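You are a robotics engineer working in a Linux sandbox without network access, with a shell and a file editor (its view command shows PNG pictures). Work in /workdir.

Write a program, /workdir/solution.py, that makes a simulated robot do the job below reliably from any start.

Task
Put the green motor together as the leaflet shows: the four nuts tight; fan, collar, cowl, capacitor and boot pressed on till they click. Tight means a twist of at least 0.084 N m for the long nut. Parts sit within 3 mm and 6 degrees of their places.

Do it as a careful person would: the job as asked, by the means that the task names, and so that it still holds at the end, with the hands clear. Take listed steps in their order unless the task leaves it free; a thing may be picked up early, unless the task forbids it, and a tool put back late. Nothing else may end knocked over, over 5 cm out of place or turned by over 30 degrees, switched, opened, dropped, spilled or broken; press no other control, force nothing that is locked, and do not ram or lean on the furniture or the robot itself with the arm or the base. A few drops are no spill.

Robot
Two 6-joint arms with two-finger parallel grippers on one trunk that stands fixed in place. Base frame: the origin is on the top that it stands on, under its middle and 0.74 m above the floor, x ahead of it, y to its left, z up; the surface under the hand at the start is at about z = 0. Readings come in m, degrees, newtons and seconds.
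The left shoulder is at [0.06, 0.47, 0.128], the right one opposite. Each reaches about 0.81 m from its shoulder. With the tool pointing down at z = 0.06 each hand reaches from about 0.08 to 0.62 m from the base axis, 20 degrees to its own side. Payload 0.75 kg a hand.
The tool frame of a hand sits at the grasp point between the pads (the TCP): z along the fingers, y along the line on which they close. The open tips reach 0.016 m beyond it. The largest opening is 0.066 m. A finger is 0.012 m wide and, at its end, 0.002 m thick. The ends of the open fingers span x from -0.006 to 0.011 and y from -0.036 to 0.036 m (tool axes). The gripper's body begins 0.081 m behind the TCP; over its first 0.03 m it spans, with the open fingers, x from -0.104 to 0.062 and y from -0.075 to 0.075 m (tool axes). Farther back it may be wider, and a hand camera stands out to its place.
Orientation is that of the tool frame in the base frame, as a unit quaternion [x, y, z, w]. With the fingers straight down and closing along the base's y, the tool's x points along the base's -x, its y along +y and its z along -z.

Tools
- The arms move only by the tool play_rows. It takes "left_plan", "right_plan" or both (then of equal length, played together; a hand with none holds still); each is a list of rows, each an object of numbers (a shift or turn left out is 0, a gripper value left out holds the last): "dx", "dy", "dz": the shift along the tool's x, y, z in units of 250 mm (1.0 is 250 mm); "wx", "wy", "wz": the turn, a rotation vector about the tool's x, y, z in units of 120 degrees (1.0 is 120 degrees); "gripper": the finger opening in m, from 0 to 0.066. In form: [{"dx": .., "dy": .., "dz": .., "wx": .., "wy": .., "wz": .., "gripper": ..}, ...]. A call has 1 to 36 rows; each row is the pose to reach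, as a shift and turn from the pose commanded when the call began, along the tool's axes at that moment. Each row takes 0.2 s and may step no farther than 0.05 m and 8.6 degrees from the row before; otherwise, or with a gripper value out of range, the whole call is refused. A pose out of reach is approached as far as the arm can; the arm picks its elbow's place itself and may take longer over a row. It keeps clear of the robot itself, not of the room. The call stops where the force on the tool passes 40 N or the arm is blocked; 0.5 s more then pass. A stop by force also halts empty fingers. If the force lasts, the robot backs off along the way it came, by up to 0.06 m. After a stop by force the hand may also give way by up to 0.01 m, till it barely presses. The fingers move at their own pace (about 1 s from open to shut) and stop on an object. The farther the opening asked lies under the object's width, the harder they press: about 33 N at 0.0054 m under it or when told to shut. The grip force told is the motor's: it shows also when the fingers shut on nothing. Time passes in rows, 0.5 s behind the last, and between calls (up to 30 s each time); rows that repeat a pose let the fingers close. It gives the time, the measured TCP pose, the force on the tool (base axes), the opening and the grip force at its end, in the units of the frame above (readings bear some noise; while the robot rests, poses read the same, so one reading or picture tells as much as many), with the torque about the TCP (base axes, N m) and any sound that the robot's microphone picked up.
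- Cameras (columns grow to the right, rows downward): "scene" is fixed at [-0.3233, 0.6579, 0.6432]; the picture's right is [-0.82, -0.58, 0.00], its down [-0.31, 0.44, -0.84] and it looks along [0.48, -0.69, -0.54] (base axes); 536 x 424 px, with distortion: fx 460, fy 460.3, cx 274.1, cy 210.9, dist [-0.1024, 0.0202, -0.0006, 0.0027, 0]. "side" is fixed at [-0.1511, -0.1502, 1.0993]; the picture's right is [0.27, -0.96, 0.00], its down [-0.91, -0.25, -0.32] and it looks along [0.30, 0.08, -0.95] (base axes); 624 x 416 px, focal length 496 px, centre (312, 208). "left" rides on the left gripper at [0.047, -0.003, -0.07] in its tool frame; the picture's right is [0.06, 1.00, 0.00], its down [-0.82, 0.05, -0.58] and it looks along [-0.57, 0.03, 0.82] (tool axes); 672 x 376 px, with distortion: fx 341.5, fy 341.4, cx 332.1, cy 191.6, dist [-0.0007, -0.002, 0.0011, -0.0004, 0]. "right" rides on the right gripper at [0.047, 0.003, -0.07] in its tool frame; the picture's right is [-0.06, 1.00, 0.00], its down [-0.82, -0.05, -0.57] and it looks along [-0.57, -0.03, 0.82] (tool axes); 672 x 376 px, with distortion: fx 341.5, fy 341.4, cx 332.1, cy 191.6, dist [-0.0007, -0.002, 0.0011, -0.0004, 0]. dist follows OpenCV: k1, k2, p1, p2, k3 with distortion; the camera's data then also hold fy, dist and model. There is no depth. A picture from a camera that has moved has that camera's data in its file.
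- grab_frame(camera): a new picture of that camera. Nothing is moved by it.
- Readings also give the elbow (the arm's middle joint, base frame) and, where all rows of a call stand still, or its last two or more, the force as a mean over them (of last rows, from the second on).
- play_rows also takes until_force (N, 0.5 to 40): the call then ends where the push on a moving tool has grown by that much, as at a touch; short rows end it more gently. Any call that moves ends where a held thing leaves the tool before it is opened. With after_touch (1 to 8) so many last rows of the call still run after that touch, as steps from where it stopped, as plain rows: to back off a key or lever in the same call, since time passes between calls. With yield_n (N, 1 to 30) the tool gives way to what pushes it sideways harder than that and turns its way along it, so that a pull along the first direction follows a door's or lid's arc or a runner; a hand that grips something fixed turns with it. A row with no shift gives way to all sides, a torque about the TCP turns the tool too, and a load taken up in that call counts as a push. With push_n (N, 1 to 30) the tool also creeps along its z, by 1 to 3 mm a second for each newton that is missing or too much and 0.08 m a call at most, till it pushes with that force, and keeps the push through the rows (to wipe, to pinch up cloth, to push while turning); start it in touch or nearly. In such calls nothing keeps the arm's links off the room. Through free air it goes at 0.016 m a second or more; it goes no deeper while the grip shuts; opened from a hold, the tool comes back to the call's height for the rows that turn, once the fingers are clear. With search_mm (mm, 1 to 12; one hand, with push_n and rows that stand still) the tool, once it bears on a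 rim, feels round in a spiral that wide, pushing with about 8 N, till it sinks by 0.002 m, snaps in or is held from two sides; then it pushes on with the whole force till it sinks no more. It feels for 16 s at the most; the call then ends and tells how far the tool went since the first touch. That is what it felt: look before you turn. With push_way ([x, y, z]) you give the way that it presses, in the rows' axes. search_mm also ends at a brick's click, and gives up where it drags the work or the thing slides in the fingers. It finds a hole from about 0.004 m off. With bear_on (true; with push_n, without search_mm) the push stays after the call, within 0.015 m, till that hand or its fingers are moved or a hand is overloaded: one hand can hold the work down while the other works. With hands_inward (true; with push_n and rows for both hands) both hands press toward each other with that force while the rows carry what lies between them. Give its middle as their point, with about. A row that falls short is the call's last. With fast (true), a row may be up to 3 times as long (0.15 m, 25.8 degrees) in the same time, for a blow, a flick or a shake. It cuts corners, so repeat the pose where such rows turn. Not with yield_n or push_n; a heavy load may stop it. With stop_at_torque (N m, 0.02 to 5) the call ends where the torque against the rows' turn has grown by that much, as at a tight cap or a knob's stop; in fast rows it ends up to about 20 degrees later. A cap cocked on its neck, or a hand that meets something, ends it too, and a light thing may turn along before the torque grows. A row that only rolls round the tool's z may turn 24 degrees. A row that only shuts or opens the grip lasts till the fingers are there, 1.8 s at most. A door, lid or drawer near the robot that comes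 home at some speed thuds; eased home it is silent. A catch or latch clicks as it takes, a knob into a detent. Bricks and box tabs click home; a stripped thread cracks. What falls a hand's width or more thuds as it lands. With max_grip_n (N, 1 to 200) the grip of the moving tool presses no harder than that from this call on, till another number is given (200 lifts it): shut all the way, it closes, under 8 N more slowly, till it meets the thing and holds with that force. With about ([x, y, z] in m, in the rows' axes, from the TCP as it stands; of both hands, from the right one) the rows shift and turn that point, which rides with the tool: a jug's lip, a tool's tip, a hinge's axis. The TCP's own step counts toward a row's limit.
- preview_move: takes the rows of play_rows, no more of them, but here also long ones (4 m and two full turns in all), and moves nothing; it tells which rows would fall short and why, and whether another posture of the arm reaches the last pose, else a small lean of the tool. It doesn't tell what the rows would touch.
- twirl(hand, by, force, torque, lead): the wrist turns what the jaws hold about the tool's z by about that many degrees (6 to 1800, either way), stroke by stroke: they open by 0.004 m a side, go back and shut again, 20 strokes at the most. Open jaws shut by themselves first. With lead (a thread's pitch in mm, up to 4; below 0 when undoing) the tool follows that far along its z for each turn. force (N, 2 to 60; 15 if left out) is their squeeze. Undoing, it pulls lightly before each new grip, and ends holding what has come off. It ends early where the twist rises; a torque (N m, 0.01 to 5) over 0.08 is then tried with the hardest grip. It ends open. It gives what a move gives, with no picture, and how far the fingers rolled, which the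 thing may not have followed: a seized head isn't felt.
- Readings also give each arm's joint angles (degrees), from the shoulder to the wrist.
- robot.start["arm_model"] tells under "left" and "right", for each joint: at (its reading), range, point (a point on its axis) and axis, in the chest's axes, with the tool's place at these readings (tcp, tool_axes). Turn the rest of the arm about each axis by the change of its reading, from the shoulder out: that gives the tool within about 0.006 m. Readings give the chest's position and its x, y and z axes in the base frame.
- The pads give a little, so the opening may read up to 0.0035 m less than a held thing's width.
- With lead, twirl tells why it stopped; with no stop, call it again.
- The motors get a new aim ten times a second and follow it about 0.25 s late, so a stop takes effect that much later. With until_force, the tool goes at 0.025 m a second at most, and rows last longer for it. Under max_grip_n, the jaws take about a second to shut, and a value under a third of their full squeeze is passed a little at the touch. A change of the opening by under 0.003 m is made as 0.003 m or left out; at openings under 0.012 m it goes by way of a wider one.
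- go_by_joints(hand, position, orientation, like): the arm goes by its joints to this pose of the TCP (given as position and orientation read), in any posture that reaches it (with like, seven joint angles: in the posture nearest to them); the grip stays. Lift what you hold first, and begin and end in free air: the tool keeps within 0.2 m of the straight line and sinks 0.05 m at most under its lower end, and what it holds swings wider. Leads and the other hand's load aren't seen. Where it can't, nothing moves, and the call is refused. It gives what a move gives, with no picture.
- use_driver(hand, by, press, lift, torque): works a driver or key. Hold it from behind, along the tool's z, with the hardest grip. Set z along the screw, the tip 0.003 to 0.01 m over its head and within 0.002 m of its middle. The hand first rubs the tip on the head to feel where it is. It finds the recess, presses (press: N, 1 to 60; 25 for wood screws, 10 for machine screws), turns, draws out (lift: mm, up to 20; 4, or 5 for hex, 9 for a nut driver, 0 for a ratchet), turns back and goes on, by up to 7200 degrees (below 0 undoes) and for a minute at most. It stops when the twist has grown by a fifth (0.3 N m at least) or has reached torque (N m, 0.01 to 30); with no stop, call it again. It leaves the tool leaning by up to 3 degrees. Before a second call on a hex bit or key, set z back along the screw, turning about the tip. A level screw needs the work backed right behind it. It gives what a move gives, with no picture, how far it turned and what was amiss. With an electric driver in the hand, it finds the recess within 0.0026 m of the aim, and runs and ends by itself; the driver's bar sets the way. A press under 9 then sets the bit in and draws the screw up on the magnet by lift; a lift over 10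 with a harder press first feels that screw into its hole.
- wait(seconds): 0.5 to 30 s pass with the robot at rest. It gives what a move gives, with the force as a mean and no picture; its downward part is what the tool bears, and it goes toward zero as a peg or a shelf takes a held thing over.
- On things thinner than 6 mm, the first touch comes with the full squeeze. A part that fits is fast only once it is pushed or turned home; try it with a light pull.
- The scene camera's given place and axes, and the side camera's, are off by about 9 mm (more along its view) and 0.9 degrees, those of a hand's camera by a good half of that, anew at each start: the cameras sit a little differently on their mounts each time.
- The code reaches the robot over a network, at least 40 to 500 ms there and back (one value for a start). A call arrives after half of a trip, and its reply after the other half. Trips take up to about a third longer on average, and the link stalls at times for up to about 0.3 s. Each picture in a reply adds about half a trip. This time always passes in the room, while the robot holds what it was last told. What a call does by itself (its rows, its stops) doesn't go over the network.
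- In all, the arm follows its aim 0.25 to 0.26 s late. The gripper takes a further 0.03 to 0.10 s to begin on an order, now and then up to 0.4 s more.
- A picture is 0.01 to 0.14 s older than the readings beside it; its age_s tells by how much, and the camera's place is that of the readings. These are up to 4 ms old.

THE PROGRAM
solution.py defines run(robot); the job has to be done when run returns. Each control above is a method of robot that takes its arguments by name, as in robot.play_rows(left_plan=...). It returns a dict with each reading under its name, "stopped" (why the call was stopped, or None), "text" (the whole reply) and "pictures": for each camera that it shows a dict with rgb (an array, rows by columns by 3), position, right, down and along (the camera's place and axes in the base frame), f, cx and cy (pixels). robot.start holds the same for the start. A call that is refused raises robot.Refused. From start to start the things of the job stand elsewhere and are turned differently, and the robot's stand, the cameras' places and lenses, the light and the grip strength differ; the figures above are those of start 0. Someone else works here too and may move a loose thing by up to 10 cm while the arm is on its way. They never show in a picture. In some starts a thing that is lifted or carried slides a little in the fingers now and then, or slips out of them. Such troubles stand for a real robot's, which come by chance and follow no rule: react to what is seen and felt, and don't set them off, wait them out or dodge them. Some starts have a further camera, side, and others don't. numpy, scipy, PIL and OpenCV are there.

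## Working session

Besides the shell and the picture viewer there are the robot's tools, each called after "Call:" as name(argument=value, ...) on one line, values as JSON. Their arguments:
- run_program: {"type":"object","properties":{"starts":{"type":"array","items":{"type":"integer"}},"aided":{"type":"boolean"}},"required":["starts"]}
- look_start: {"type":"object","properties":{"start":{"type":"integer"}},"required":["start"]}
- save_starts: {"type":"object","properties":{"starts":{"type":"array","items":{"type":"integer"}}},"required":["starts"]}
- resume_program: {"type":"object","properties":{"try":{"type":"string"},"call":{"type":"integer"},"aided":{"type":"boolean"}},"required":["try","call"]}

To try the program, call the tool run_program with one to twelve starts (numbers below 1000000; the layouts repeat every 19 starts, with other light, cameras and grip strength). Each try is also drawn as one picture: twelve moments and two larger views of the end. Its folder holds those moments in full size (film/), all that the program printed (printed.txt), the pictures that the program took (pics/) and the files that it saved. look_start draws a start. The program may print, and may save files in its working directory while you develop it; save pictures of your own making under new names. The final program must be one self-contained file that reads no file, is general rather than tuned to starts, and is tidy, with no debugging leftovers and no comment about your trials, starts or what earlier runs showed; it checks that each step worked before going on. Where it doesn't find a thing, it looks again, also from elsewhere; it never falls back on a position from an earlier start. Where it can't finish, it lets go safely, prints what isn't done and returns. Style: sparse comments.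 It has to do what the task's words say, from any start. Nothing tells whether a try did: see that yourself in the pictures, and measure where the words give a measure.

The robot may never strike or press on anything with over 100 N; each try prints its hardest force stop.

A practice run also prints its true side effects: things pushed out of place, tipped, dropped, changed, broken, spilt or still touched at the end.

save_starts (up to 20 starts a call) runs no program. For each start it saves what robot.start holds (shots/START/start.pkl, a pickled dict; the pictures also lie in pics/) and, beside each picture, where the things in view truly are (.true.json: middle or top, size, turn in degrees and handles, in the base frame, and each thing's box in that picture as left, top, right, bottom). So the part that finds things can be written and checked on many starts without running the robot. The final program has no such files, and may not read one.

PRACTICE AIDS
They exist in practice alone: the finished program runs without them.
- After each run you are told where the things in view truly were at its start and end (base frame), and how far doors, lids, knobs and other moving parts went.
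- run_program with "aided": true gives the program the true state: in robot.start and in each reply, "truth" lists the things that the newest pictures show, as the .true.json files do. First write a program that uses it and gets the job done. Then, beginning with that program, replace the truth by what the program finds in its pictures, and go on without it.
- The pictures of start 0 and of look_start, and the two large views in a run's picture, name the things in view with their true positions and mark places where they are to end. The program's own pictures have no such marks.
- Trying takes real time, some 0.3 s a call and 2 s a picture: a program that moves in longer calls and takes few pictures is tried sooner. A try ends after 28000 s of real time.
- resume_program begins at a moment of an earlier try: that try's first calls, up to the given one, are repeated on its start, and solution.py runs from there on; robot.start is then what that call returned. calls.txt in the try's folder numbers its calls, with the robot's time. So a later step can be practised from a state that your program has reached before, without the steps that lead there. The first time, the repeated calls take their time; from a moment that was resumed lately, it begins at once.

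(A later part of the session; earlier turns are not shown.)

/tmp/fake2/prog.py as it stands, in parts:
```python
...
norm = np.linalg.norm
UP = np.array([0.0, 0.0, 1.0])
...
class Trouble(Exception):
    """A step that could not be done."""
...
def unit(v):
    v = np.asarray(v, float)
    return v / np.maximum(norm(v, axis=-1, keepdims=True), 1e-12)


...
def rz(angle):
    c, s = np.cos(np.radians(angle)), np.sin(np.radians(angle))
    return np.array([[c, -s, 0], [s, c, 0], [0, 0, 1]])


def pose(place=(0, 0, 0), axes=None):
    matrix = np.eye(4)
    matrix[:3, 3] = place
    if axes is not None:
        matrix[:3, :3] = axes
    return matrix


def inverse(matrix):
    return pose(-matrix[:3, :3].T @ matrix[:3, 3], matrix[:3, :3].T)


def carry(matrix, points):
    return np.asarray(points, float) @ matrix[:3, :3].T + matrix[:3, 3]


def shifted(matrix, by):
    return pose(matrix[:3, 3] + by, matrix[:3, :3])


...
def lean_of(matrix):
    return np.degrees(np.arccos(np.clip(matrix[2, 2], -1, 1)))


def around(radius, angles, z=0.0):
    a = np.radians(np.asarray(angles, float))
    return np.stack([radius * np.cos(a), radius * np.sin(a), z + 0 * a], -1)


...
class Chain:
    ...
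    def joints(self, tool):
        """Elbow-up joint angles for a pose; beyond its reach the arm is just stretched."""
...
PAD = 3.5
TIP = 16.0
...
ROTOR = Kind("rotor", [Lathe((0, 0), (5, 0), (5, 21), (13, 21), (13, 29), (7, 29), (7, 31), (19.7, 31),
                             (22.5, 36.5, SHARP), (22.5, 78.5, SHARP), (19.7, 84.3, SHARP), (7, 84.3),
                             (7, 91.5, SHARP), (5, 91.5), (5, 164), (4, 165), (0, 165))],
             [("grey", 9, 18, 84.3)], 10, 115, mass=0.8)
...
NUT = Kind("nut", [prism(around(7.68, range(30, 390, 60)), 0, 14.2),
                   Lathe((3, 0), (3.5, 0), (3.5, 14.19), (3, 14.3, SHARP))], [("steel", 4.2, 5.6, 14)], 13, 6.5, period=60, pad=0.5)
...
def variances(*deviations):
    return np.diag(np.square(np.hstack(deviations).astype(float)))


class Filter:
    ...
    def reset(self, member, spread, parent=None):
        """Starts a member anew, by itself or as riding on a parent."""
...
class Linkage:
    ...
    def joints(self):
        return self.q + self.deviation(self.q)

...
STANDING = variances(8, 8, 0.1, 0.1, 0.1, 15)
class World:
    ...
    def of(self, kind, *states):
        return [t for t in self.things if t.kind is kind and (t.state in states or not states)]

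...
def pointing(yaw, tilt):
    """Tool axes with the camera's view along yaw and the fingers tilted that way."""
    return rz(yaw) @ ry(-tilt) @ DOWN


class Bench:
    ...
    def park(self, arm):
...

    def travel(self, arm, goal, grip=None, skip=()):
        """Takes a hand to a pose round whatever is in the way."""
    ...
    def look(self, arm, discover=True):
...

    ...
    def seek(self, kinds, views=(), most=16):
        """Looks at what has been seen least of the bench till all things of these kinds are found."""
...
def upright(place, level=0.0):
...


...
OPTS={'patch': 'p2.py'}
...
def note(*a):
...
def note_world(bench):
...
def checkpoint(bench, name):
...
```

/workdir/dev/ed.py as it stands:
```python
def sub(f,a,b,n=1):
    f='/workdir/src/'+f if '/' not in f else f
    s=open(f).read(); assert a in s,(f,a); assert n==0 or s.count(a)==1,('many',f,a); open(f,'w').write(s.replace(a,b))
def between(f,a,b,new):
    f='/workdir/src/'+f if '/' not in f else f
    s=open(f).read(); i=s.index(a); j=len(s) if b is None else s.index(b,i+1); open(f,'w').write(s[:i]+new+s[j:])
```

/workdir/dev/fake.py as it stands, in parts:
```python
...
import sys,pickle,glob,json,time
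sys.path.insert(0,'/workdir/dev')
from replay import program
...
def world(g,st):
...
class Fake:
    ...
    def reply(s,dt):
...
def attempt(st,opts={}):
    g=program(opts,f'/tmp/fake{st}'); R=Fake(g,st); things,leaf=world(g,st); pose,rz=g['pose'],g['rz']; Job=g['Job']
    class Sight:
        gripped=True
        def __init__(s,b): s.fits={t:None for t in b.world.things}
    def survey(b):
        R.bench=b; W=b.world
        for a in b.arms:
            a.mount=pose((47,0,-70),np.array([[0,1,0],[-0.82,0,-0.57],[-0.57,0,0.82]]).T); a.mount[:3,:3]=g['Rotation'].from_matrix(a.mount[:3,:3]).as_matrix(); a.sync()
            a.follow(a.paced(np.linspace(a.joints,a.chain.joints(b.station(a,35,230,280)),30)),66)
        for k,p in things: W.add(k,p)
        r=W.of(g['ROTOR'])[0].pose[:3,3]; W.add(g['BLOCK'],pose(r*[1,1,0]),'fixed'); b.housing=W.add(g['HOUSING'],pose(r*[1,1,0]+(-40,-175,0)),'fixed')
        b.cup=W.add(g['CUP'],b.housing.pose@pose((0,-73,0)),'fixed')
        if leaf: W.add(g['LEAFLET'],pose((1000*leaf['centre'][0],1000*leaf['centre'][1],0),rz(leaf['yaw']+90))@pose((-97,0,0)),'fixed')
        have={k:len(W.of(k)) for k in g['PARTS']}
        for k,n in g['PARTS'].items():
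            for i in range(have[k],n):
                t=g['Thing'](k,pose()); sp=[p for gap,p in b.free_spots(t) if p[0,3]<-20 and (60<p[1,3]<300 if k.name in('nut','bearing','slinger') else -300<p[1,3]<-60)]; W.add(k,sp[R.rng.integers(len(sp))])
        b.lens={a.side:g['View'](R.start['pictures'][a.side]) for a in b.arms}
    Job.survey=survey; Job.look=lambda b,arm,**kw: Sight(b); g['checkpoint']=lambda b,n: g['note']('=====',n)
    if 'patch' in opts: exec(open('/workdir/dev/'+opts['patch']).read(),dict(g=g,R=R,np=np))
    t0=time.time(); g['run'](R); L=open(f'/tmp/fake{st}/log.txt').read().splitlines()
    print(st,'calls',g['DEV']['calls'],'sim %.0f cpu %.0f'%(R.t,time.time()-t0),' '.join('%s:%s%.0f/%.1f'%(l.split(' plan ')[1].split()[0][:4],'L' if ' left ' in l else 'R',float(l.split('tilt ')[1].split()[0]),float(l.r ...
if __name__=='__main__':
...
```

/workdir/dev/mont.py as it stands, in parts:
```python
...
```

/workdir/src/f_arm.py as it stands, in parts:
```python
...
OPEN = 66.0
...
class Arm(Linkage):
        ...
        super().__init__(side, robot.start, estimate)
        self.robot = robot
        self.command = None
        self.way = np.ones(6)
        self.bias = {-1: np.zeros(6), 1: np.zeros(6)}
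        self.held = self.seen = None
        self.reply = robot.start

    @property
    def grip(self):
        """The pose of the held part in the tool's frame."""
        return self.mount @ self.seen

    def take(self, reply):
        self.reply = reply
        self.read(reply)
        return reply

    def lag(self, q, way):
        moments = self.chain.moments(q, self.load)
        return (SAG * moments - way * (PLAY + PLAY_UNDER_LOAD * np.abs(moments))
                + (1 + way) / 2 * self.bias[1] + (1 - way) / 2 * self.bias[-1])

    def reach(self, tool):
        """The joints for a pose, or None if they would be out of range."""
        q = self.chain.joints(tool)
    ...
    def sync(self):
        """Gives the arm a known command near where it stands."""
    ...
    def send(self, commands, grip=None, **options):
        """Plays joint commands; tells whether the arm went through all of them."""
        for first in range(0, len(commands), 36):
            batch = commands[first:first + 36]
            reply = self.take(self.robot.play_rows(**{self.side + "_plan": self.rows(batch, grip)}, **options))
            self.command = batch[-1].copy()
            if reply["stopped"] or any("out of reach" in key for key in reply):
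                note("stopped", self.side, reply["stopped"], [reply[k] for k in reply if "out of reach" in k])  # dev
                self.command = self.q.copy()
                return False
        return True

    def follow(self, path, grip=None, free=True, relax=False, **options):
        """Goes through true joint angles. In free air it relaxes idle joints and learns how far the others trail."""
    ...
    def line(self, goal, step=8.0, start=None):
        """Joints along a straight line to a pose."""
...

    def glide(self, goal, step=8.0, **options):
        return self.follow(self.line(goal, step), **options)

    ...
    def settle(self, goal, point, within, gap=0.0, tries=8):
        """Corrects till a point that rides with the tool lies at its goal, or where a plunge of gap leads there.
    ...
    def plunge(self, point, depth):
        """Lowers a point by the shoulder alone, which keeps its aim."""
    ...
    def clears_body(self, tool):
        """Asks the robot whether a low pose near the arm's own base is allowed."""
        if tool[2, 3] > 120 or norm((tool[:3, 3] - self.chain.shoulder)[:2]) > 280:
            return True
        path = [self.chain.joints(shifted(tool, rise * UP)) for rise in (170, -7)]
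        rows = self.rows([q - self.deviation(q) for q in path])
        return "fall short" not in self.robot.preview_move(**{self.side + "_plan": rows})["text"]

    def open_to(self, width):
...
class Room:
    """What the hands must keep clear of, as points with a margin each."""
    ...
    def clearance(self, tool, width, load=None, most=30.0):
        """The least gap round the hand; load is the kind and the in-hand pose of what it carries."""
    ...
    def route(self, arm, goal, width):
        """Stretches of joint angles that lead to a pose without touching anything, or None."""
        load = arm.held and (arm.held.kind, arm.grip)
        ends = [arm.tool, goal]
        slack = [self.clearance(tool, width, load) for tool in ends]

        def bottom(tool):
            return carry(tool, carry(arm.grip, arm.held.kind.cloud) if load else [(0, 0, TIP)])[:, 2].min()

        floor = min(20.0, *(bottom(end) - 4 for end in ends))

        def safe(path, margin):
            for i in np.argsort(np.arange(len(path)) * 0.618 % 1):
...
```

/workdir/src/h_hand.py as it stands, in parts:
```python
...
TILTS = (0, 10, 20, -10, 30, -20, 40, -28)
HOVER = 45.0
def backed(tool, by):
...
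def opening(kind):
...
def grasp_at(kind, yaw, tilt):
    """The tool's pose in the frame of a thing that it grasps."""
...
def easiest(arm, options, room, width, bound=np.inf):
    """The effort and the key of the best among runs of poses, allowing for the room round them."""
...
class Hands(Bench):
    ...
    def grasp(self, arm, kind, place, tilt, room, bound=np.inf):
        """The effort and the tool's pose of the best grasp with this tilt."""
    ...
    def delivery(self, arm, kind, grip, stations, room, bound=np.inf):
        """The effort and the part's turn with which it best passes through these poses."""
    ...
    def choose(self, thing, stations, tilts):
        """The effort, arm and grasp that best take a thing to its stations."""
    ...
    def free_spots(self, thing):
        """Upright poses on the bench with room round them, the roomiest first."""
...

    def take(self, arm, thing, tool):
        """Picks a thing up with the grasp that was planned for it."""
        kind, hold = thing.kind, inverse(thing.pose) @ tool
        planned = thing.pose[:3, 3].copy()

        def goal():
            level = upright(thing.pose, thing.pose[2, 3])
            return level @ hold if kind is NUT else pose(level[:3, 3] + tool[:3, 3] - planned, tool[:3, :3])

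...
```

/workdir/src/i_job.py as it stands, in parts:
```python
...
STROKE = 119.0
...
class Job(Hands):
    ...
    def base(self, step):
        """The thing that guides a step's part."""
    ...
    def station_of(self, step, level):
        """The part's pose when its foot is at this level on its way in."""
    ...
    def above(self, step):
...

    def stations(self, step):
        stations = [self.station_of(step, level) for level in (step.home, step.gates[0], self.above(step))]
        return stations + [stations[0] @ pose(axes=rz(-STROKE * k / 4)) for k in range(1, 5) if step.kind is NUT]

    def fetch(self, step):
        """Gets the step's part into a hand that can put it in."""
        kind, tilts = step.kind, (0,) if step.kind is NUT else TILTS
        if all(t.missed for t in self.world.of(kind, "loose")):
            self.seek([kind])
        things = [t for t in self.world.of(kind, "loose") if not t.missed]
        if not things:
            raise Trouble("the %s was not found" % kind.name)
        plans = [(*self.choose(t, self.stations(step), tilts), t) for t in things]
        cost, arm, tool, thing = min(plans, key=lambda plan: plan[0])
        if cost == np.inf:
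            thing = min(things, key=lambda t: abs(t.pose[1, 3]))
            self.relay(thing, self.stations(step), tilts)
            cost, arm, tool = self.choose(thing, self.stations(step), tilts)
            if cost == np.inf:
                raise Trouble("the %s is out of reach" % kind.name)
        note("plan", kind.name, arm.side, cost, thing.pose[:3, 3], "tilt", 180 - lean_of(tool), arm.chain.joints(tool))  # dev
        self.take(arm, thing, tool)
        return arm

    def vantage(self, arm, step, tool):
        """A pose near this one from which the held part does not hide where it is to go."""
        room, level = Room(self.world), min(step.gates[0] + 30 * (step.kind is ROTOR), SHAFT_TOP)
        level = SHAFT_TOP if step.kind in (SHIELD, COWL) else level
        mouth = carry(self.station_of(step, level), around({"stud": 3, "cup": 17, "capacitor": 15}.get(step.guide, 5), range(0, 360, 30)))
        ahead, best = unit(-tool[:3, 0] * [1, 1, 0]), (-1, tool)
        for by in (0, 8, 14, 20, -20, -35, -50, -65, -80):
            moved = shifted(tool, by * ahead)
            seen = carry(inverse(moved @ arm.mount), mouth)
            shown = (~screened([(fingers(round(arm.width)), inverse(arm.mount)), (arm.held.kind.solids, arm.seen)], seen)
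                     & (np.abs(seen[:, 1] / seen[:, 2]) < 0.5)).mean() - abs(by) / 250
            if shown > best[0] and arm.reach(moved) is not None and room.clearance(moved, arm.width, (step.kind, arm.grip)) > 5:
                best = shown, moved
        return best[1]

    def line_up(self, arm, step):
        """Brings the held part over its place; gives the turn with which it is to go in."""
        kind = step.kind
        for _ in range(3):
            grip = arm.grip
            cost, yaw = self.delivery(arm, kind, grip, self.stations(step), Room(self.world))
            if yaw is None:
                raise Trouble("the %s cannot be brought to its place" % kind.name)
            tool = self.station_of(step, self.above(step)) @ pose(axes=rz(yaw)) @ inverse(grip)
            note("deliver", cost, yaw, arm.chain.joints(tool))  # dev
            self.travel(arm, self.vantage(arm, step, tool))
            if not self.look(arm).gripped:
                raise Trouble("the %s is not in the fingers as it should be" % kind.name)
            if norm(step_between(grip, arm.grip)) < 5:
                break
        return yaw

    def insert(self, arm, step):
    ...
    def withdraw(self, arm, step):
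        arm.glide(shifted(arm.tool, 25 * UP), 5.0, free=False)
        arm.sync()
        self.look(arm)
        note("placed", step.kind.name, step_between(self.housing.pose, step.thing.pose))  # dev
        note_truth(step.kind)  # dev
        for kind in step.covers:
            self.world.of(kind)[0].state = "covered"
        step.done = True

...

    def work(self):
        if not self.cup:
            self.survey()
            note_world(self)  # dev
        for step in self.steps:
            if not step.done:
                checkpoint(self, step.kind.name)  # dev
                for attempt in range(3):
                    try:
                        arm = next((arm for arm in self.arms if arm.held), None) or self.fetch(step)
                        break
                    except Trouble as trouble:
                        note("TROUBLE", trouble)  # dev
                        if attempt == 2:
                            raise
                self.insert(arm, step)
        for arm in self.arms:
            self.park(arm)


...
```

```bash
cd /workdir; python dev/mont.py v/a.png 2 0.6 0 runs/010_start2/o/021.jpg runs/010_start2/o/025.jpg runs/010_start2/o/010.jpg runs/010_start2/o/057.jpg
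```

```text
(no output)
```

View /workdir/v/a.png

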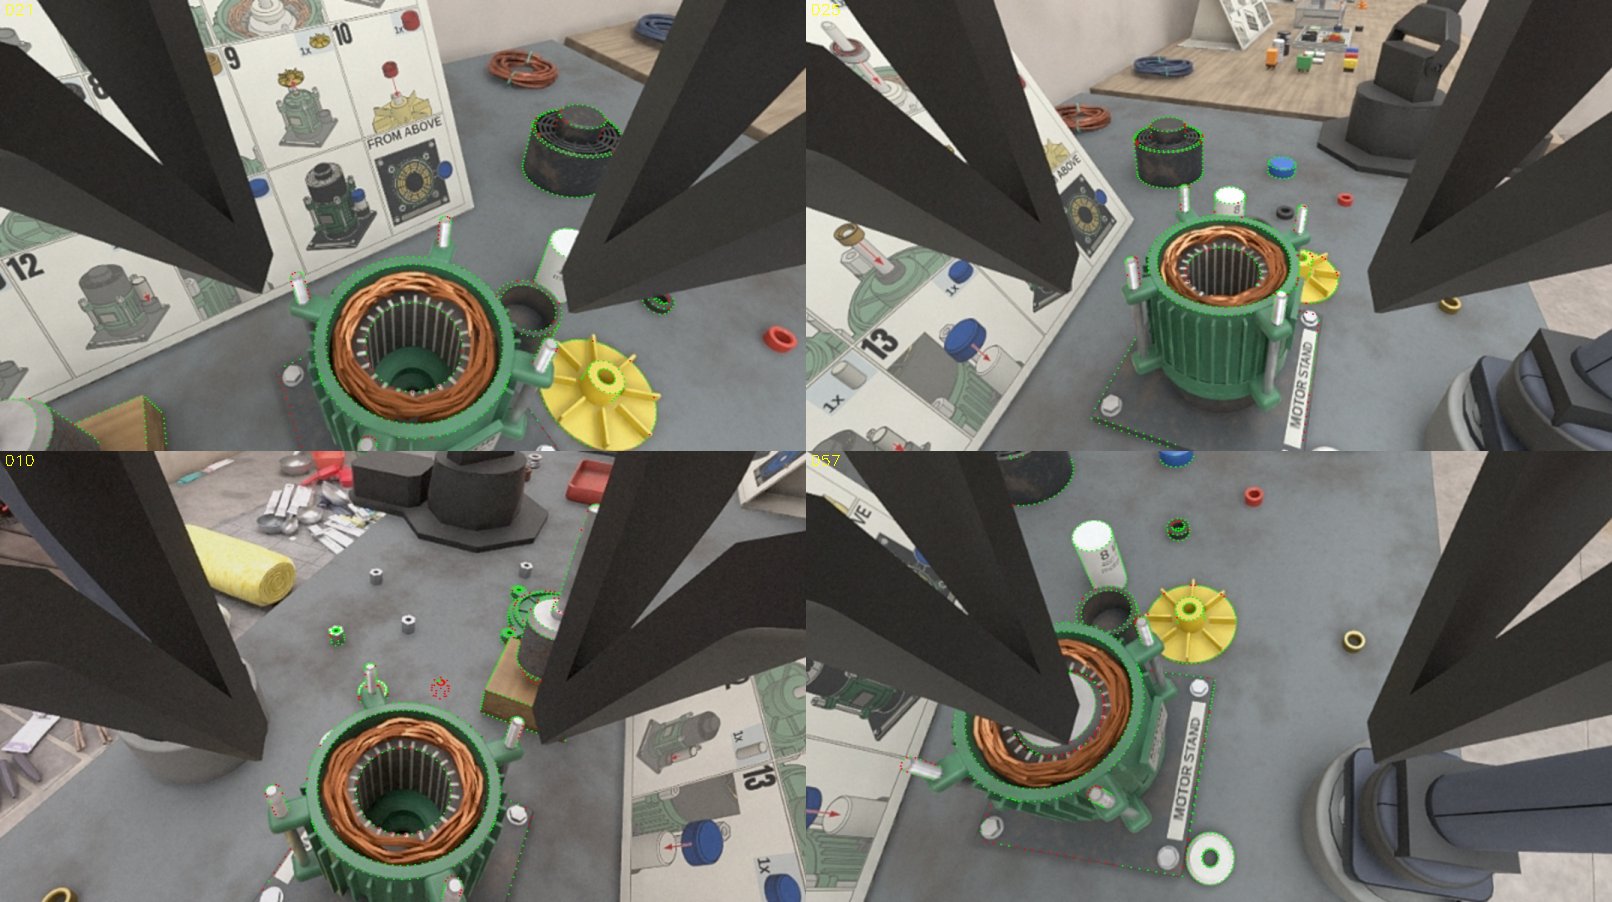

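```bash
cd /workdir; cat > /tmp/e.py <<'EOF'
import sys; sys.path.insert(0,'/workdir/dev')
from ed import *
sub('f_arm.py','''            if reply["stopped"] or any("out of reach" in key for key in reply):
                note("stopped", self.side, reply["stopped"], [reply[k] for k in reply if "out of reach" in k])  # dev
                self.command = self.q.copy()
                return False
        return True
''','''            stopped = reply["stopped"] or any("out of reach" in key for key in reply)
            if stopped:
                note("stopped", self.side, reply["stopped"], [reply[k] for k in reply if "out of reach" in k])  # dev
                self.command = self.q.copy()
            if self.held and not self.holding:
                raise Trouble("the %s has slipped out of the fingers" % self.held.kind.name)
            if stopped:
                return False
        return True
''')
sub('f_arm.py','''    def take(self, reply):
''','''    @property
    def holding(self):
        return self.held and self.width > self.held.kind.width - 5

    @property
    def burden(self):
        return self.held and (self.held.kind, self.grip)

    def take(self, reply):
''')
sub('f_arm.py','''        path = [self.chain.joints(shifted(tool, rise * UP)) for rise in (170, -7)]
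''','''        inward = unit((self.chain.shoulder - tool[:3, 3]) * [1, 1, 0])
        path = [self.chain.joints(shifted(tool, by)) for by in (170 * UP, 7 * (inward - UP))]
''')
sub('f_arm.py','''        load = arm.held and (arm.held.kind, arm.grip)
        ends = [arm.tool, goal]
''','''        load, ends = arm.burden, [arm.tool, goal]
''')
sub('i_job.py','room.clearance(moved, arm.width, (step.kind, arm.grip))','room.clearance(moved, arm.width, arm.burden)')
between('h_hand.py','    def take(self, arm, thing, tool):',None,'''    def approach(self, arm, thing, tool, width):
        """Takes the hand down to a pose at a thing, correcting by sight; gives that pose as it now stands."""
        kind, hold = thing.kind, inverse(thing.pose) @ tool
        planned = thing.pose[:3, 3].copy()

        def goal():
            level = upright(thing.pose, thing.pose[2, 3])
            return level @ hold if kind is NUT else pose(level[:3, 3] + tool[:3, 3] - planned, tool[:3, :3])

        self.travel(arm, backed(tool, HOVER), width)
        for gap in (14 + kind.height - kind.tips if kind.height < 30 else 20, 0):
            view = self.look(arm)
            if thing not in view.fits and not (gap == 0 and width == 0) or norm(thing.pose[:3, 3] - planned) > 12:
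                thing.missed = thing not in view.fits
                raise Trouble("the %s was not where it had been" % kind.name)
            if Room(self.world, [thing]).clearance(goal(), width) < 0:
                raise Trouble("something is in the way of the %s" % kind.name)
            if not arm.glide(backed(goal(), gap), 5.0):
                raise Trouble("the hand did not get down to the %s" % kind.name)
        return goal

    def clasp(self, arm, thing, tool):
        """Closes the fingers on a thing with the grasp that was planned for it."""
        kind = thing.kind
        goal = self.approach(arm, thing, tool, opening(kind))
        within = (1.0 if kind is NUT else 1.4, 0.9 if kind.height < 20 else 2.0, 1.5, 3.0)
        arm.settle(goal(), (PAD, 0, TIP), within)
        self.look(arm, discover=False)
        arm.settle(goal(), (PAD, 0, TIP), 1.2 * np.array(within))
        grip = inverse(arm.tool) @ thing.pose
        arm.open_to(0)
        note("closed", kind.name, arm.width, arm.reply[arm.side + "_finger_force"], grip[:3, 3])  # dev
        if not kind.width - 4.5 < arm.width < kind.width + 1.5:
            arm.open_to(opening(kind))
            thing.missed = True
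            raise Trouble("the fingers missed the %s" % kind.name)
        grip[1, 3] -= carry(grip, kind.tips * UP)[1]
        arm.held, arm.seen, thing.state = thing, inverse(arm.mount) @ grip, "held"

    def take(self, arm, thing, tool):
        self.clasp(arm, thing, tool)
        arm.load = thing.kind.mass
        if not arm.glide(shifted(arm.tool, 35 * UP), 6.0, free=False):
            raise Trouble("the %s could not be lifted" % thing.kind.name)
        self.inspect(arm)

    def inspect(self, arm):
        if not self.look(arm).gripped:
            raise Trouble("the %s is not in the fingers as it should be" % arm.held.kind.name)

    def let_go(self, arm, place, state, parent=None):
        thing, arm.held, arm.load = arm.held, None, 0.0
        arm.open_to(thing.kind.width + 10)
        thing.pose, thing.state, thing.missed = place, state, False
        self.world.filter.reset(thing, variances(0.4, 0.4, 1.0, 0.5, 0.5, 1.0) if parent else variances(2, 2, 0.1, 0.1, 0.1, 8), parent)

    def rise(self, arm):
        """Takes a hand straight up out of wherever it has got to."""
        room, tool = Room(self.world), arm.tool
        height = next((h for h in range(25, 150, 10) if room.clearance(shifted(tool, h * UP), arm.width, arm.burden) > 5), 35)
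        arm.glide(shifted(tool, height * UP), 5.0, free=False)
        arm.sync()

    def set_down(self, arm, spot=None):
        """Stands the held part on the bench, on a spot that is given or near."""
        thing, room = arm.held, Room(self.world)
        merit = lambda option: option[0] - norm((option[1] - arm.tool)[:2, 3]) / 8
        spots = [spot] if spot is not None else [s for _, s in sorted(self.free_spots(thing), key=merit, reverse=True)[:60:4]]
        grips = lambda: (arm.grip, inverse(grasp_at(thing.kind, 0, 0)))
        for choice, spot in itertools.product((0, 1), spots):
            yaw = self.delivery(arm, thing.kind, grips()[choice], [shifted(spot, h * UP) for h in (0, 30)], room)[1]
            if yaw is not None:
                break
        else:
            raise Trouble("the %s cannot be set down" % thing.kind.name)

        def tool(height):
            place = spot @ pose(axes=rz(yaw)) @ inverse(grips()[choice])
            return shifted(place, (height - carry(place @ arm.grip, thing.kind.cloud)[:, 2].min()) * UP)

        self.travel(arm, tool(30))
        self.look(arm)
        arm.glide(tool(4), 6.0)
        arm.glide(tool(-1), 2.0, free=False)
        self.let_go(arm, upright(arm.tool @ arm.grip), "loose")
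        arm.glide(shifted(arm.tool, 35 * UP))
        self.look(arm)

    def relay(self, thing, stations, tilts):
        """Moves a thing to where an arm can take it to its stations; tells whether there was a way."""
        kind, room, best = thing.kind, Room(self.world, [thing]), (np.inf,)
        first = [(*self.grasp(arm, kind, thing.pose, tilt, room), arm) for arm in self.arms for tilt in TILTS]
        second = [(self.delivery(arm, kind, inverse(grasp_at(kind, 30, tilt)), stations, room)[0], tilt, arm)
                  for arm in self.arms for tilt in tilts[:3]]
        first, second = ([way for way in sorted(ways, key=lambda way: way[0])[:3] if way[0] < np.inf] for ways in (first, second))
        spots = [spot for spot in self.free_spots(thing) if abs(spot[1][1, 3]) < 200 and first]
        for gap, spot in spots[:40:3] + spots[40::7]:
            onward = min((cost + self.grasp(arm, kind, spot, tilt, room, best[0])[0] for cost, tilt, arm in second), default=np.inf)
            for cost, tool, arm in first:
                cost += onward + (60 - gap) / 20
                if cost < best[0]:
                    stops = [spot, shifted(spot, 30 * UP)]
                    cost += self.delivery(arm, kind, inverse(tool) @ thing.pose, stops, room, best[0] - cost)[0]
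                if cost < best[0]:
                    best = cost, arm, tool, spot
        if best[0] < np.inf:
            note("relay", best[0], best[1].side, 180 - lean_of(best[2]), best[3][:2, 3])  # dev
            self.take(best[1], thing, best[2])
            self.set_down(best[1], best[3])
        return best[0] < np.inf

    def drag(self, thing):
        """Draws a flat thing out of a corner with the shut fingers on top of it."""
        kind, room, best = thing.kind, Room(self.world, [thing]), (np.inf,)
        low, high = (cKDTree(room.points[room.points[:, 2] < level, :2]) for level in (kind.height + 3, 200))
        moves = []
        for way, length in itertools.product(range(0, 360, 15), (25, 40, 55)):
            track = thing.pose[:2, 3] + around(np.linspace(0, length, 8), [way] * 8)[:, :2]
            gaps = low.query(track)[0] - kind.radius
            if gaps.min() > min(gaps[0], 3) - 0.7 and gaps[-1] > 6:
                moves.append((high.query(track[-1])[0] - length / 10, way, length))
        for _, way, length in sorted(moves, reverse=True)[:8]:
            move = around(length, way)
            onward = min(self.grasp(arm, kind, shifted(thing.pose, move), tilt, room, 9)[0] for arm in self.arms for tilt in TILTS)
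            tools = {}
            for yaw, tilt in itertools.product(range(0, 360, 10), (20, -20, 30, -28)):
                axes = pointing(yaw, tilt)
                corner = axes @ (PAD + 4 * np.sign(tilt), 0, TIP)
                tools[yaw, tilt] = pose(thing.pose[:3, 3] + (kind.height + 3) * UP - corner, axes)
            options = {key: (tool, backed(tool, HOVER), shifted(tool, move - 6 * UP)) for key, tool in tools.items()}
            for arm in self.arms:
                cost, key = easiest(arm, options, room, 0)
                if cost + min(onward, 20) < best[0]:
                    best = cost + min(onward, 20), arm, tools[key], move
        if best[0] == np.inf or kind.height > 25:
            raise Trouble("the %s is out of reach" % kind.name)
        cost, arm, tool, move = best
        note("drag", cost, arm.side, 180 - lean_of(tool), move)  # dev
        tool = self.approach(arm, thing, tool, 0)()
        arm.settle(tool, (PAD, 0, TIP), (1.5, 1.5, 3, 5))
        arm.plunge((PAD, 0, TIP), 8)
        arm.glide(shifted(tool, move - 8 * UP), 3.0, start=shifted(tool, -8 * UP), free=False)
        thing.pose = shifted(thing.pose, move)
        self.world.filter.reset(thing, STANDING)
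        self.rise(arm)
        arm.open_to(OPEN / 2)
        self.look(arm)
''')
sub('f_arm.py','''    def glide(self, goal, step=8.0, **options):
        return self.follow(self.line(goal, step), **options)''','''    def glide(self, goal, step=8.0, start=None, **options):
        return self.follow(self.line(goal, step, start), **options)''')
between('i_job.py','    def stations(self, step):','    def vantage(','''    def stations(self, step):
        stations = [self.station_of(step, level) for level in (step.home + 2, step.gates[0], self.above(step))]
        return stations + [stations[0] @ pose(axes=rz(-STROKE * k / 4)) for k in range(1, 5) if step.kind is NUT]

    def fetch(self, step):
        """Gets the step's part into a hand that can put it in."""
        kind, tilts = step.kind, (0,) if step.kind is NUT else TILTS
        for _ in range(4):
            if all(t.missed for t in self.world.of(kind, "loose")):
                self.seek([kind])
            things = [t for t in self.world.of(kind, "loose") if not t.missed]
            if not things:
                raise Trouble("the %s was not found" % kind.name)
            plans = [(*self.choose(t, self.stations(step), tilts), t) for t in things]
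            cost, arm, tool, thing = min(plans, key=lambda plan: plan[0])
            if cost < np.inf:
                note("plan", kind.name, arm.side, cost, thing.pose[:3, 3], "tilt", 180 - lean_of(tool), arm.chain.joints(tool))  # dev
                self.take(arm, thing, tool)
                return arm
            things.sort(key=lambda t: abs(t.pose[1, 3]))
            if not any(self.relay(thing, self.stations(step), tilts) for thing in things):
                self.drag(things[0])
        raise Trouble("the %s is out of reach" % kind.name)

''')
sub('i_job.py','''            if not self.look(arm).gripped:
                raise Trouble("the %s is not in the fingers as it should be" % kind.name)
''','''            self.inspect(arm)
''')
sub('i_job.py','''        arm.glide(shifted(arm.tool, 25 * UP), 5.0, free=False)
        arm.sync()
        self.look(arm)
''','''        self.rise(arm)
        self.look(arm)
''')
between('i_job.py','    def work(self):',None,'''    def recover(self, step):
        """Gets the hands empty and clear after a trouble."""
        for arm in self.arms:
            thing = arm.held
            if thing and not arm.holding:
                self.let_go(arm, upright(arm.tool @ arm.grip, 8.0 * (thing.kind is ROTOR)), "loose")
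                thing.missed = True
            elif thing and step.thing:
                self.let_go(arm, arm.tool @ arm.grip, "placed", self.base(step))
            if thing or Room(self.world).clearance(arm.tool, arm.width) < 12 or arm.tool[2, 3] < 50:
                self.rise(arm)
                self.look(arm)
            if arm.held:
                self.set_down(arm)

    def work(self):
        if not self.cup:
            self.survey()
            note_world(self)  # dev
        for step in self.steps:
            step.done |= step.kind.name in OPTS.get("skip", "")  # dev
            for attempt in range(5):
                try:
                    if attempt and not step.done:
                        self.recover(step)
                    if not step.done:
                        checkpoint(self, step.kind.name)  # dev
                        self.insert(self.fetch(step), step)
                except Trouble as trouble:
                    note("TROUBLE", trouble)  # dev
                    if attempt == 4:
                        raise
        for arm in self.arms:
            self.park(arm)


def run(robot):
    Job(robot).work()
''')
sub('/workdir/dev/fake.py',"'RELAY' for l in L if ' plan ' in l or '] relay' in l)","l.split('] ')[1][:44*('TROUB' in l)+5].upper() for l in L if ' plan ' in l or '] relay' in l or '] drag' in l or 'TROUBLE' in l)")
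EOF
python /tmp/e.py; export OMP_NUM_THREADS=1 OPENBLAS_NUM_THREADS=1; (timeout 500 python dev/fake.py 2 3 12 0 8 > /tmp/f1.txt 2>&1 &  timeout 500 python dev/fake.py 10 14 15 1 4 > /tmp/f2.txt 2>&1; wait); cat /tmp/f1.txt /tmp/f2.txt | cut -c1-420
```

```text
2 calls 378 sim 503 cpu 27 roto:L10/0.9 DRAG  slin:L30/6.5 bear:R0/4.7 end:L10/2.5 nut:L0/4.4 nut:L0/5.3 nut:L0/4.9 RELAY nut:R0/4.7 dust:R0/3.8 spac:R0/3.9 fan:R20/2.8 coll:R0/4.4 cowl:R10/0.5 capa:R10/1.1 boot:R0/3.7
3 calls 353 sim 495 cpu 19 roto:L10/0.9 slin:L30/4.7 bear:L30/7.3 end:L10/2.5 nut:L0/4.4 nut:L0/5.4 nut:L0/5.3 RELAY nut:R0/4.7 dust:R0/3.8 spac:R10/4.9 fan:R20/3.1 coll:R0/4.4 cowl:R10/0.6 capa:R20/2.3 boot:R10/5.2
12 calls 351 sim 491 cpu 22 roto:L10/0.4 slin:L30/5.6 bear:L30/6.1 end:L0/3.1 nut:L0/4.4 nut:L0/4.8 nut:L0/4.5 RELAY nut:L0/5.2 dust:R10/6.6 spac:R30/5.8 fan:R20/2.9 coll:R20/6.9 cowl:R0/0.4 capa:R30/3.5 boot:R0/3.2
0 calls 381 sim 511 cpu 20 roto:L10/0.4 slin:L20/4.0 bear:L20/5.9 end:L0/3.0 nut:L0/4.6 nut:L0/5.6 RELAY nut:L0/4.2 RELAY nut:R0/4.3 dust:R30/6.2 spac:R10/3.6 fan:R20/2.8 coll:R20/6.9 cowl:R0/0.5 capa:R10/1.0 boot:R0/3.6
8 calls 358 sim 484 cpu 19 roto:L10/0.4 slin:L30/5.5 bear:L10/4.8 end:L0/2.8 nut:L0/4.5 nut:L0/4.8 nut:L0/5.3 RELAY nut:L0/5.2 dust:R0/3.8 spac:R10/4.8 fan:R10/1.8 coll:R0/4.5 cowl:R0/0.5 capa:R10/1.3 boot:R10/5.3
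10 calls 390 sim 535 cpu 28 roto:R20/1.7 slin:R10/5.6 DRAG  bear:L30/5.9 end:L10/4.3 nut:L0/4.5 RELAY nut:R0/4.7 nut:L0/4.6 RELAY nut:R0/4.4 dust:R10/5.7 spac:R0/3.5 fan:R0/1.7 coll:R10/5.2 cowl:R0/0.5 capa:R20/1.9 boot:R0/3.9
14 calls 359 sim 515 cpu 21 roto:L10/0.4 slin:L20/4.7 bear:L20/8.1 end:L0/2.6 nut:L0/4.6 nut:L0/5.0 nut:L0/4.7 RELAY nut:L0/5.2 dust:R30/6.1 spac:R0/3.8 fan:R10/1.8 coll:R10/5.3 cowl:R0/0.4 capa:R10/1.2 boot:R0/3.3
15 calls 386 sim 515 cpu 19 roto:R20/1.7 slin:L20/4.0 bear:L30/8.8 end:L20/4.2 nut:L0/4.4 RELAY nut:R0/4.3 nut:L0/4.3 RELAY nut:R0/4.5 dust:R0/3.9 spac:R0/4.3 fan:R0/1.7 coll:R10/5.5 cowl:R0/0.5 capa:R10/1.5 boot:R0/3.9
1 calls 315 sim 485 cpu 18 roto:L10/0.4 slin:L20/6.0 bear:L20/7.6 end:L10/2.6 nut:L0/4.7 nut:L0/5.3 nut:L0/6.7 nut:L0/9.4 dust:R0/4.1 spac:R0/4.2 fan:R30/3.7 coll:R10/3.8 cowl:R0/0.9 capa:R10/1.2 boot:R0/3.5
4 calls 349 sim 490 cpu 19 roto:L10/0.4 slin:L10/2.9 bear:L30/5.6 end:L0/2.8 nut:L0/4.5 nut:L0/5.1 nut:L0/6.2 RELAY nut:R0/4.3 dust:R20/4.8 spac:R10/3.6 fan:R0/1.9 coll:R0/4.6 cowl:R0/0.5 capa:R10/0.9 boot:R0/2.9
```

Call:
run_program(starts=[0,1,2,7], aided=true)

```text
start 0: the program ran to its end; ended at 290 s after 204 calls; force stops 0; side effects: none; picture: runs/015_start0/film.png
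truly, at the start (base frame, m): cleaned rotor middle [0.18, 0.155, 0.091], turned -90.0 degrees; white grease slinger middle [0.033, 0.115, 0.004], turned -114.0 degrees; sealed motor bearing middle [0.105, 0.096, 0.004], turned -101.0 degrees; green end shield middle [0.226, 0.321, 0.012], turned -85.0 degrees; black dust seal middle [-0.016, -0.101, 0.004], turned -105.0 degrees; brass spacer middle [-0.076, -0.132, 0.004], turned -65.0 degrees; long nut middle [0.143, 0.234, 0.007], turned -99.0 degrees; long nut middle [0.044, 0.288, 0.007], turned -93.0 degrees; long nut middle [-0.03, 0.096, 0.007], turned -67.0 degrees; long nut middle [0.091, 0.324, 0.007], turned -66.0 degrees; yellow cooling fan middle [0.087, -0.143, 0.011], turned -81.0 degrees; red fan collar middle [0.011, -0.345, 0.005], turned -126.0 degrees; black fan cowl middle [0.232, -0.315, 0.034], turned -112.0 degrees; white motor capacitor middle [0.208, -0.155, 0.028], turned -60.0 degrees; blue capacitor boot middle [0.083, -0.271, 0.008], turned -61.0 degrees; winding wire coil middle [0.5, -0.4, 0.009], turned -70.0 degrees
truly, at the end (base frame, m): cleaned rotor middle [0.14, -0.02, 0.097], turned -100.0 degrees; white grease slinger middle [0.14, -0.02, 0.11], turned -134.0 degrees; sealed motor bearing middle [0.14, -0.02, 0.118], turned -141.0 degrees; green end shield middle [0.14, -0.02, 0.118], turned -90.0 degrees; black dust seal middle [-0.018, -0.1, 0.004], turned -107.0 degrees; brass spacer middle [-0.076, -0.132, 0.004], turned -65.0 degrees; long nut middle [0.143, 0.234, 0.007], turned -99.0 degrees; long nut middle [0.044, 0.288, 0.007], turned -93.0 degrees; long nut middle [-0.03, 0.096, 0.007], turned -67.0 degrees; long nut middle [0.091, 0.324, 0.007], turned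 -66.0 degrees; yellow cooling fan middle [0.087, -0.143, 0.011], turned -81.0 degrees; red fan collar middle [0.011, -0.345, 0.005], turned -126.0 degrees; black fan cowl middle [0.232, -0.315, 0.034], turned -112.0 degrees; white motor capacitor middle [0.208, -0.155, 0.028], turned -60.0 degrees; blue capacitor boot middle [0.083, -0.271, 0.008], turned -61.0 degrees; stripped grey stator middle [0.51, 0.44, 0.024], turned -70.0 degrees
 _run(robot)
          ~~~~^^^^^^^
  File "solution.py", line 2009, in run
    Job(robot).work()
    ~~~~~~~~~~~~~~~^^
  File "solution.py", line 1999, in work
    self.insert(self.fetch(step), step)
                ~~~~~~~~~~^^^^^^
  File "solution.py", line 1831, in fetch
    self.take(arm, thing, tool)
    ~~~~~~~~~^^^^^^^^^^^^^^^^^^
  File "solution.py", line 1656, in take
    self.clasp(arm, thing, tool)
    ~~~~~~~~~~^^^^^^^^^^^^^^^^^^
  File "solution.py", line 1651, in clasp
    raise Trouble("the fingers missed the %s" % kind.name)
<run_path>.Trouble: the fingers missed the dust seal

start 1: the program ran to its end; ended at 355 s after 256 calls; force stops 0; side effects: none; picture: runs/015_start1/film.png
truly, at the start (base frame, m): cleaned rotor middle [0.18, 0.155, 0.091], turned -90.0 degrees; white grease slinger middle [0.148, 0.079, 0.004], turned -64.0 degrees; sealed motor bearing middle [-0.071, 0.076, 0.004], turned -93.0 degrees; green end shield middle [0.238, 0.256, 0.012], turned -88.0 degrees; black dust seal middle [0.014, -0.246, 0.004], turned -95.0 degrees; brass spacer middle [-0.022, -0.286, 0.004], turned -115.0 degrees; long nut middle [0.16, 0.233, 0.007], turned -52.0 degrees; long nut middle [-0.032, 0.155, 0.007], turned -63.0 degrees; long nut middle [0.122, 0.126, 0.007], turned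 -110.0 degrees; long nut middle [0.128, 0.164, 0.007], turned -124.0 degrees; yellow cooling fan middle [0.027, -0.11, 0.011], turned -96.0 degrees; red fan collar middle [0.079, -0.176, 0.005], turned -93.0 degrees; black fan cowl middle [0.207, -0.363, 0.034], turned -65.0 degrees; white motor capacitor middle [0.171, -0.179, 0.028], turned -71.0 degrees; blue capacitor boot middle [0.07, -0.266, 0.008], turned -118.0 degrees; motor leaflet middle [0.375, -0.058, 0.133], turned -86.0 degrees
truly, at the end (base frame, m): cleaned rotor middle [0.14, -0.02, 0.097], turned -100.0 degrees; white grease slinger middle [0.14, -0.02, 0.11], turned -64.0 degrees; sealed motor bearing middle [0.14, -0.02, 0.118], turned -44.0 degrees; green end shield middle [0.14, -0.02, 0.118], turned -90.0 degrees; black dust seal middle [0.012, -0.247, 0.004], turned -97.0 degrees; brass spacer middle [-0.022, -0.286, 0.004], turned -115.0 degrees; long nut middle [0.16, 0.233, 0.007], turned -52.0 degrees; long nut middle [-0.032, 0.155, 0.007], turned -63.0 degrees; long nut middle [0.122, 0.126, 0.007], turned -110.0 degrees; long nut middle [0.128, 0.164, 0.007], turned -124.0 degrees; yellow cooling fan middle [0.027, -0.11, 0.011], turned -96.0 degrees; red fan collar middle [0.079, -0.176, 0.005], turned -93.0 degrees; black fan cowl middle [0.207, -0.363, 0.034], turned -65.0 degrees; white motor capacitor middle [0.171, -0.179, 0.028], turned -71.0 degrees; blue capacitor boot middle [0.07, -0.266, 0.008], turned -118.0 degrees; stripped grey stator middle [0.51, 0.44, 0.024], turned -70.0 degrees
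 _run(robot)
          ~~~~^^^^^^^
  File "solution.py", line 2009, in run
    Job(robot).work()
    ~~~~~~~~~~~~~~~^^
  File "solution.py", line 1999, in work
    self.insert(self.fetch(step), step)
                ~~~~~~~~~~^^^^^^
  File "solution.py", line 1831, in fetch
    self.take(arm, thing, tool)
    ~~~~~~~~~^^^^^^^^^^^^^^^^^^
  File "solution.py", line 1656, in take
    self.clasp(arm, thing, tool)
    ~~~~~~~~~~^^^^^^^^^^^^^^^^^^
  File "solution.py", line 1651, in clasp
    raise Trouble("the fingers missed the %s" % kind.name)
<run_path>.Trouble: the fingers missed the dust seal

start 2: the program ran to its end; ended at 355 s after 269 calls; force stops 0; side effects: none; picture: runs/015_start2/film.png
truly, at the start (base frame, m): cleaned rotor middle [0.23, 0.155, 0.091], turned -90.0 degrees; white grease slinger middle [0.106, 0.034, 0.004], turned -86.0 degrees; sealed motor bearing middle [0.103, 0.094, 0.004], turned -84.0 degrees; green end shield middle [0.221, 0.268, 0.012], turned -81.0 degrees; black dust seal middle [0.177, -0.233, 0.004], turned -78.0 degrees; brass spacer middle [0.018, -0.136, 0.004], turned -104.0 degrees; long nut middle [0.034, 0.141, 0.007], turned -75.0 degrees; long nut middle [0.018, 0.251, 0.007], turned -108.0 degrees; long nut middle [0.091, 0.189, 0.007], turned -101.0 degrees; long nut middle [0.172, 0.347, 0.007], turned -96.0 degrees; yellow cooling fan middle [0.149, -0.137, 0.011], turned -84.0 degrees; red fan collar middle [0.113, -0.282, 0.005], turned -97.0 degrees; black fan cowl middle [0.342, -0.289, 0.034], turned -79.0 degrees; white motor capacitor middle [0.227, -0.17, 0.028], turned -97.0 degrees; blue capacitor boot middle [0.199, -0.335, 0.008], turned -118.0 degrees; stripped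 grey stator middle [0.56, 0.44, 0.024], turned -70.0 degrees
truly, at the end (base frame, m): cleaned rotor middle [0.19, -0.02, 0.097], turned -111.0 degrees; white grease slinger middle [0.19, -0.02, 0.11], turned -81.0 degrees; sealed motor bearing middle [0.19, -0.02, 0.118], turned -105.0 degrees; green end shield middle [0.189, -0.02, 0.118], turned -90.0 degrees; black dust seal middle [0.174, -0.23, 0.004], turned -79.0 degrees; brass spacer middle [0.018, -0.136, 0.004], turned -104.0 degrees; long nut middle [0.034, 0.141, 0.007], turned -75.0 degrees; long nut middle [0.018, 0.251, 0.007], turned -108.0 degrees; long nut middle [0.091, 0.189, 0.007], turned -101.0 degrees; long nut middle [0.172, 0.347, 0.007], turned -96.0 degrees; yellow cooling fan middle [0.149, -0.137, 0.011], turned -84.0 degrees; red fan collar middle [0.113, -0.282, 0.005], turned -97.0 degrees; black fan cowl middle [0.342, -0.289, 0.034], turned -79.0 degrees; white motor capacitor middle [0.227, -0.17, 0.028], turned -97.0 degrees; blue capacitor boot middle [0.199, -0.335, 0.008], turned -118.0 degrees; motor leaflet middle [0.413, 0.052, 0.133], turned -85.0 degrees
 _run(robot)
          ~~~~^^^^^^^
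  File "solution.py", line 2009, in run
    Job(robot).work()
    ~~~~~~~~~~~~~~~^^
  File "solution.py", line 1999, in work
    self.insert(self.fetch(step), step)
                ~~~~~~~~~~^^^^^^
  File "solution.py", line 1831, in fetch
    self.take(arm, thing, tool)
    ~~~~~~~~~^^^^^^^^^^^^^^^^^^
  File "solution.py", line 1656, in take
    self.clasp(arm, thing, tool)
    ~~~~~~~~~~^^^^^^^^^^^^^^^^^^
  File "solution.py", line 1651, in clasp
    raise Trouble("the fingers missed the %s" % kind.name)
<run_path>.Trouble: the fingers missed the dust seal

start 7: the program ran to its end; ended at 369 s after 259 calls; force stops 0; side effects: none; picture: runs/015_start7/film.png
truly, at the start (base frame, m): cleaned rotor middle [0.23, 0.105, 0.091], turned -90.0 degrees; white grease slinger middle [0.233, 0.032, 0.004], turned -103.0 degrees; sealed motor bearing middle [0.046, 0.085, 0.004], turned -62.0 degrees; green end shield middle [0.268, 0.221, 0.012], turned -63.0 degrees; black dust seal middle [0.064, -0.232, 0.004], turned -96.0 degrees; brass spacer middle [0.138, -0.289, 0.004], turned -67.0 degrees; long nut middle [0.173, 0.112, 0.007], turned -92.0 degrees; long nut middle [0.088, 0.134, 0.007], turned -94.0 degrees; long nut middle [0.1, 0.036, 0.007], turned -62.0 degrees; long nut middle [0.046, 0.248, 0.007], turned -104.0 degrees; yellow cooling fan middle [0.041, -0.149, 0.011], turned -114.0 degrees; red fan collar middle [0.032, -0.319, 0.005], turned -80.0 degrees; black fan cowl middle [0.257, -0.348, 0.034], turned -68.0 degrees; white motor capacitor middle [0.195, -0.187, 0.028], turned -125.0 degrees; blue capacitor boot middle [0.222, -0.248, 0.008], turned -91.0 degrees; motor leaflet middle [0.476, 0.021, 0.133],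 turned -82.0 degrees
truly, at the end (base frame, m): cleaned rotor middle [0.19, -0.07, 0.097], turned -91.0 degrees; white grease slinger middle [0.19, -0.069, 0.11], turned -103.0 degrees; sealed motor bearing middle [0.19, -0.07, 0.118], turned -33.0 degrees; green end shield middle [0.19, -0.07, 0.118], turned -90.0 degrees; black dust seal middle [0.063, -0.233, 0.004], turned -97.0 degrees; brass spacer middle [0.138, -0.289, 0.004], turned -67.0 degrees; long nut middle [0.173, 0.112, 0.007], turned -92.0 degrees; long nut middle [0.088, 0.134, 0.007], turned -94.0 degrees; long nut middle [0.1, 0.036, 0.007], turned -62.0 degrees; long nut middle [0.046, 0.248, 0.007], turned -104.0 degrees; yellow cooling fan middle [0.041, -0.149, 0.011], turned -114.0 degrees; red fan collar middle [0.032, -0.319, 0.005], turned -80.0 degrees; black fan cowl middle [0.257, -0.348, 0.034], turned -68.0 degrees; white motor capacitor middle [0.195, -0.187, 0.028], turned -125.0 degrees; blue capacitor boot middle [0.222, -0.248, 0.008], turned -91.0 degrees; scrap tray middle [0.22, 0.6, 0.013], turned -90.0 degrees
 _run(robot)
          ~~~~^^^^^^^
  File "solution.py", line 2009, in run
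    Job(robot).work()
    ~~~~~~~~~~~~~~~^^
  File "solution.py", line 1999, in work
    self.insert(self.fetch(step), step)
                ~~~~~~~~~~^^^^^^
  File "solution.py", line 1831, in fetch
    self.take(arm, thing, tool)
    ~~~~~~~~~^^^^^^^^^^^^^^^^^^
  File "solution.py", line 1656, in take
    self.clasp(arm, thing, tool)
    ~~~~~~~~~~^^^^^^^^^^^^^^^^^^
  File "solution.py", line 1651, in clasp
    raise Trouble("the fingers missed the %s" % kind.name)
<run_path>.Trouble: the fingers missed the dust seal
```

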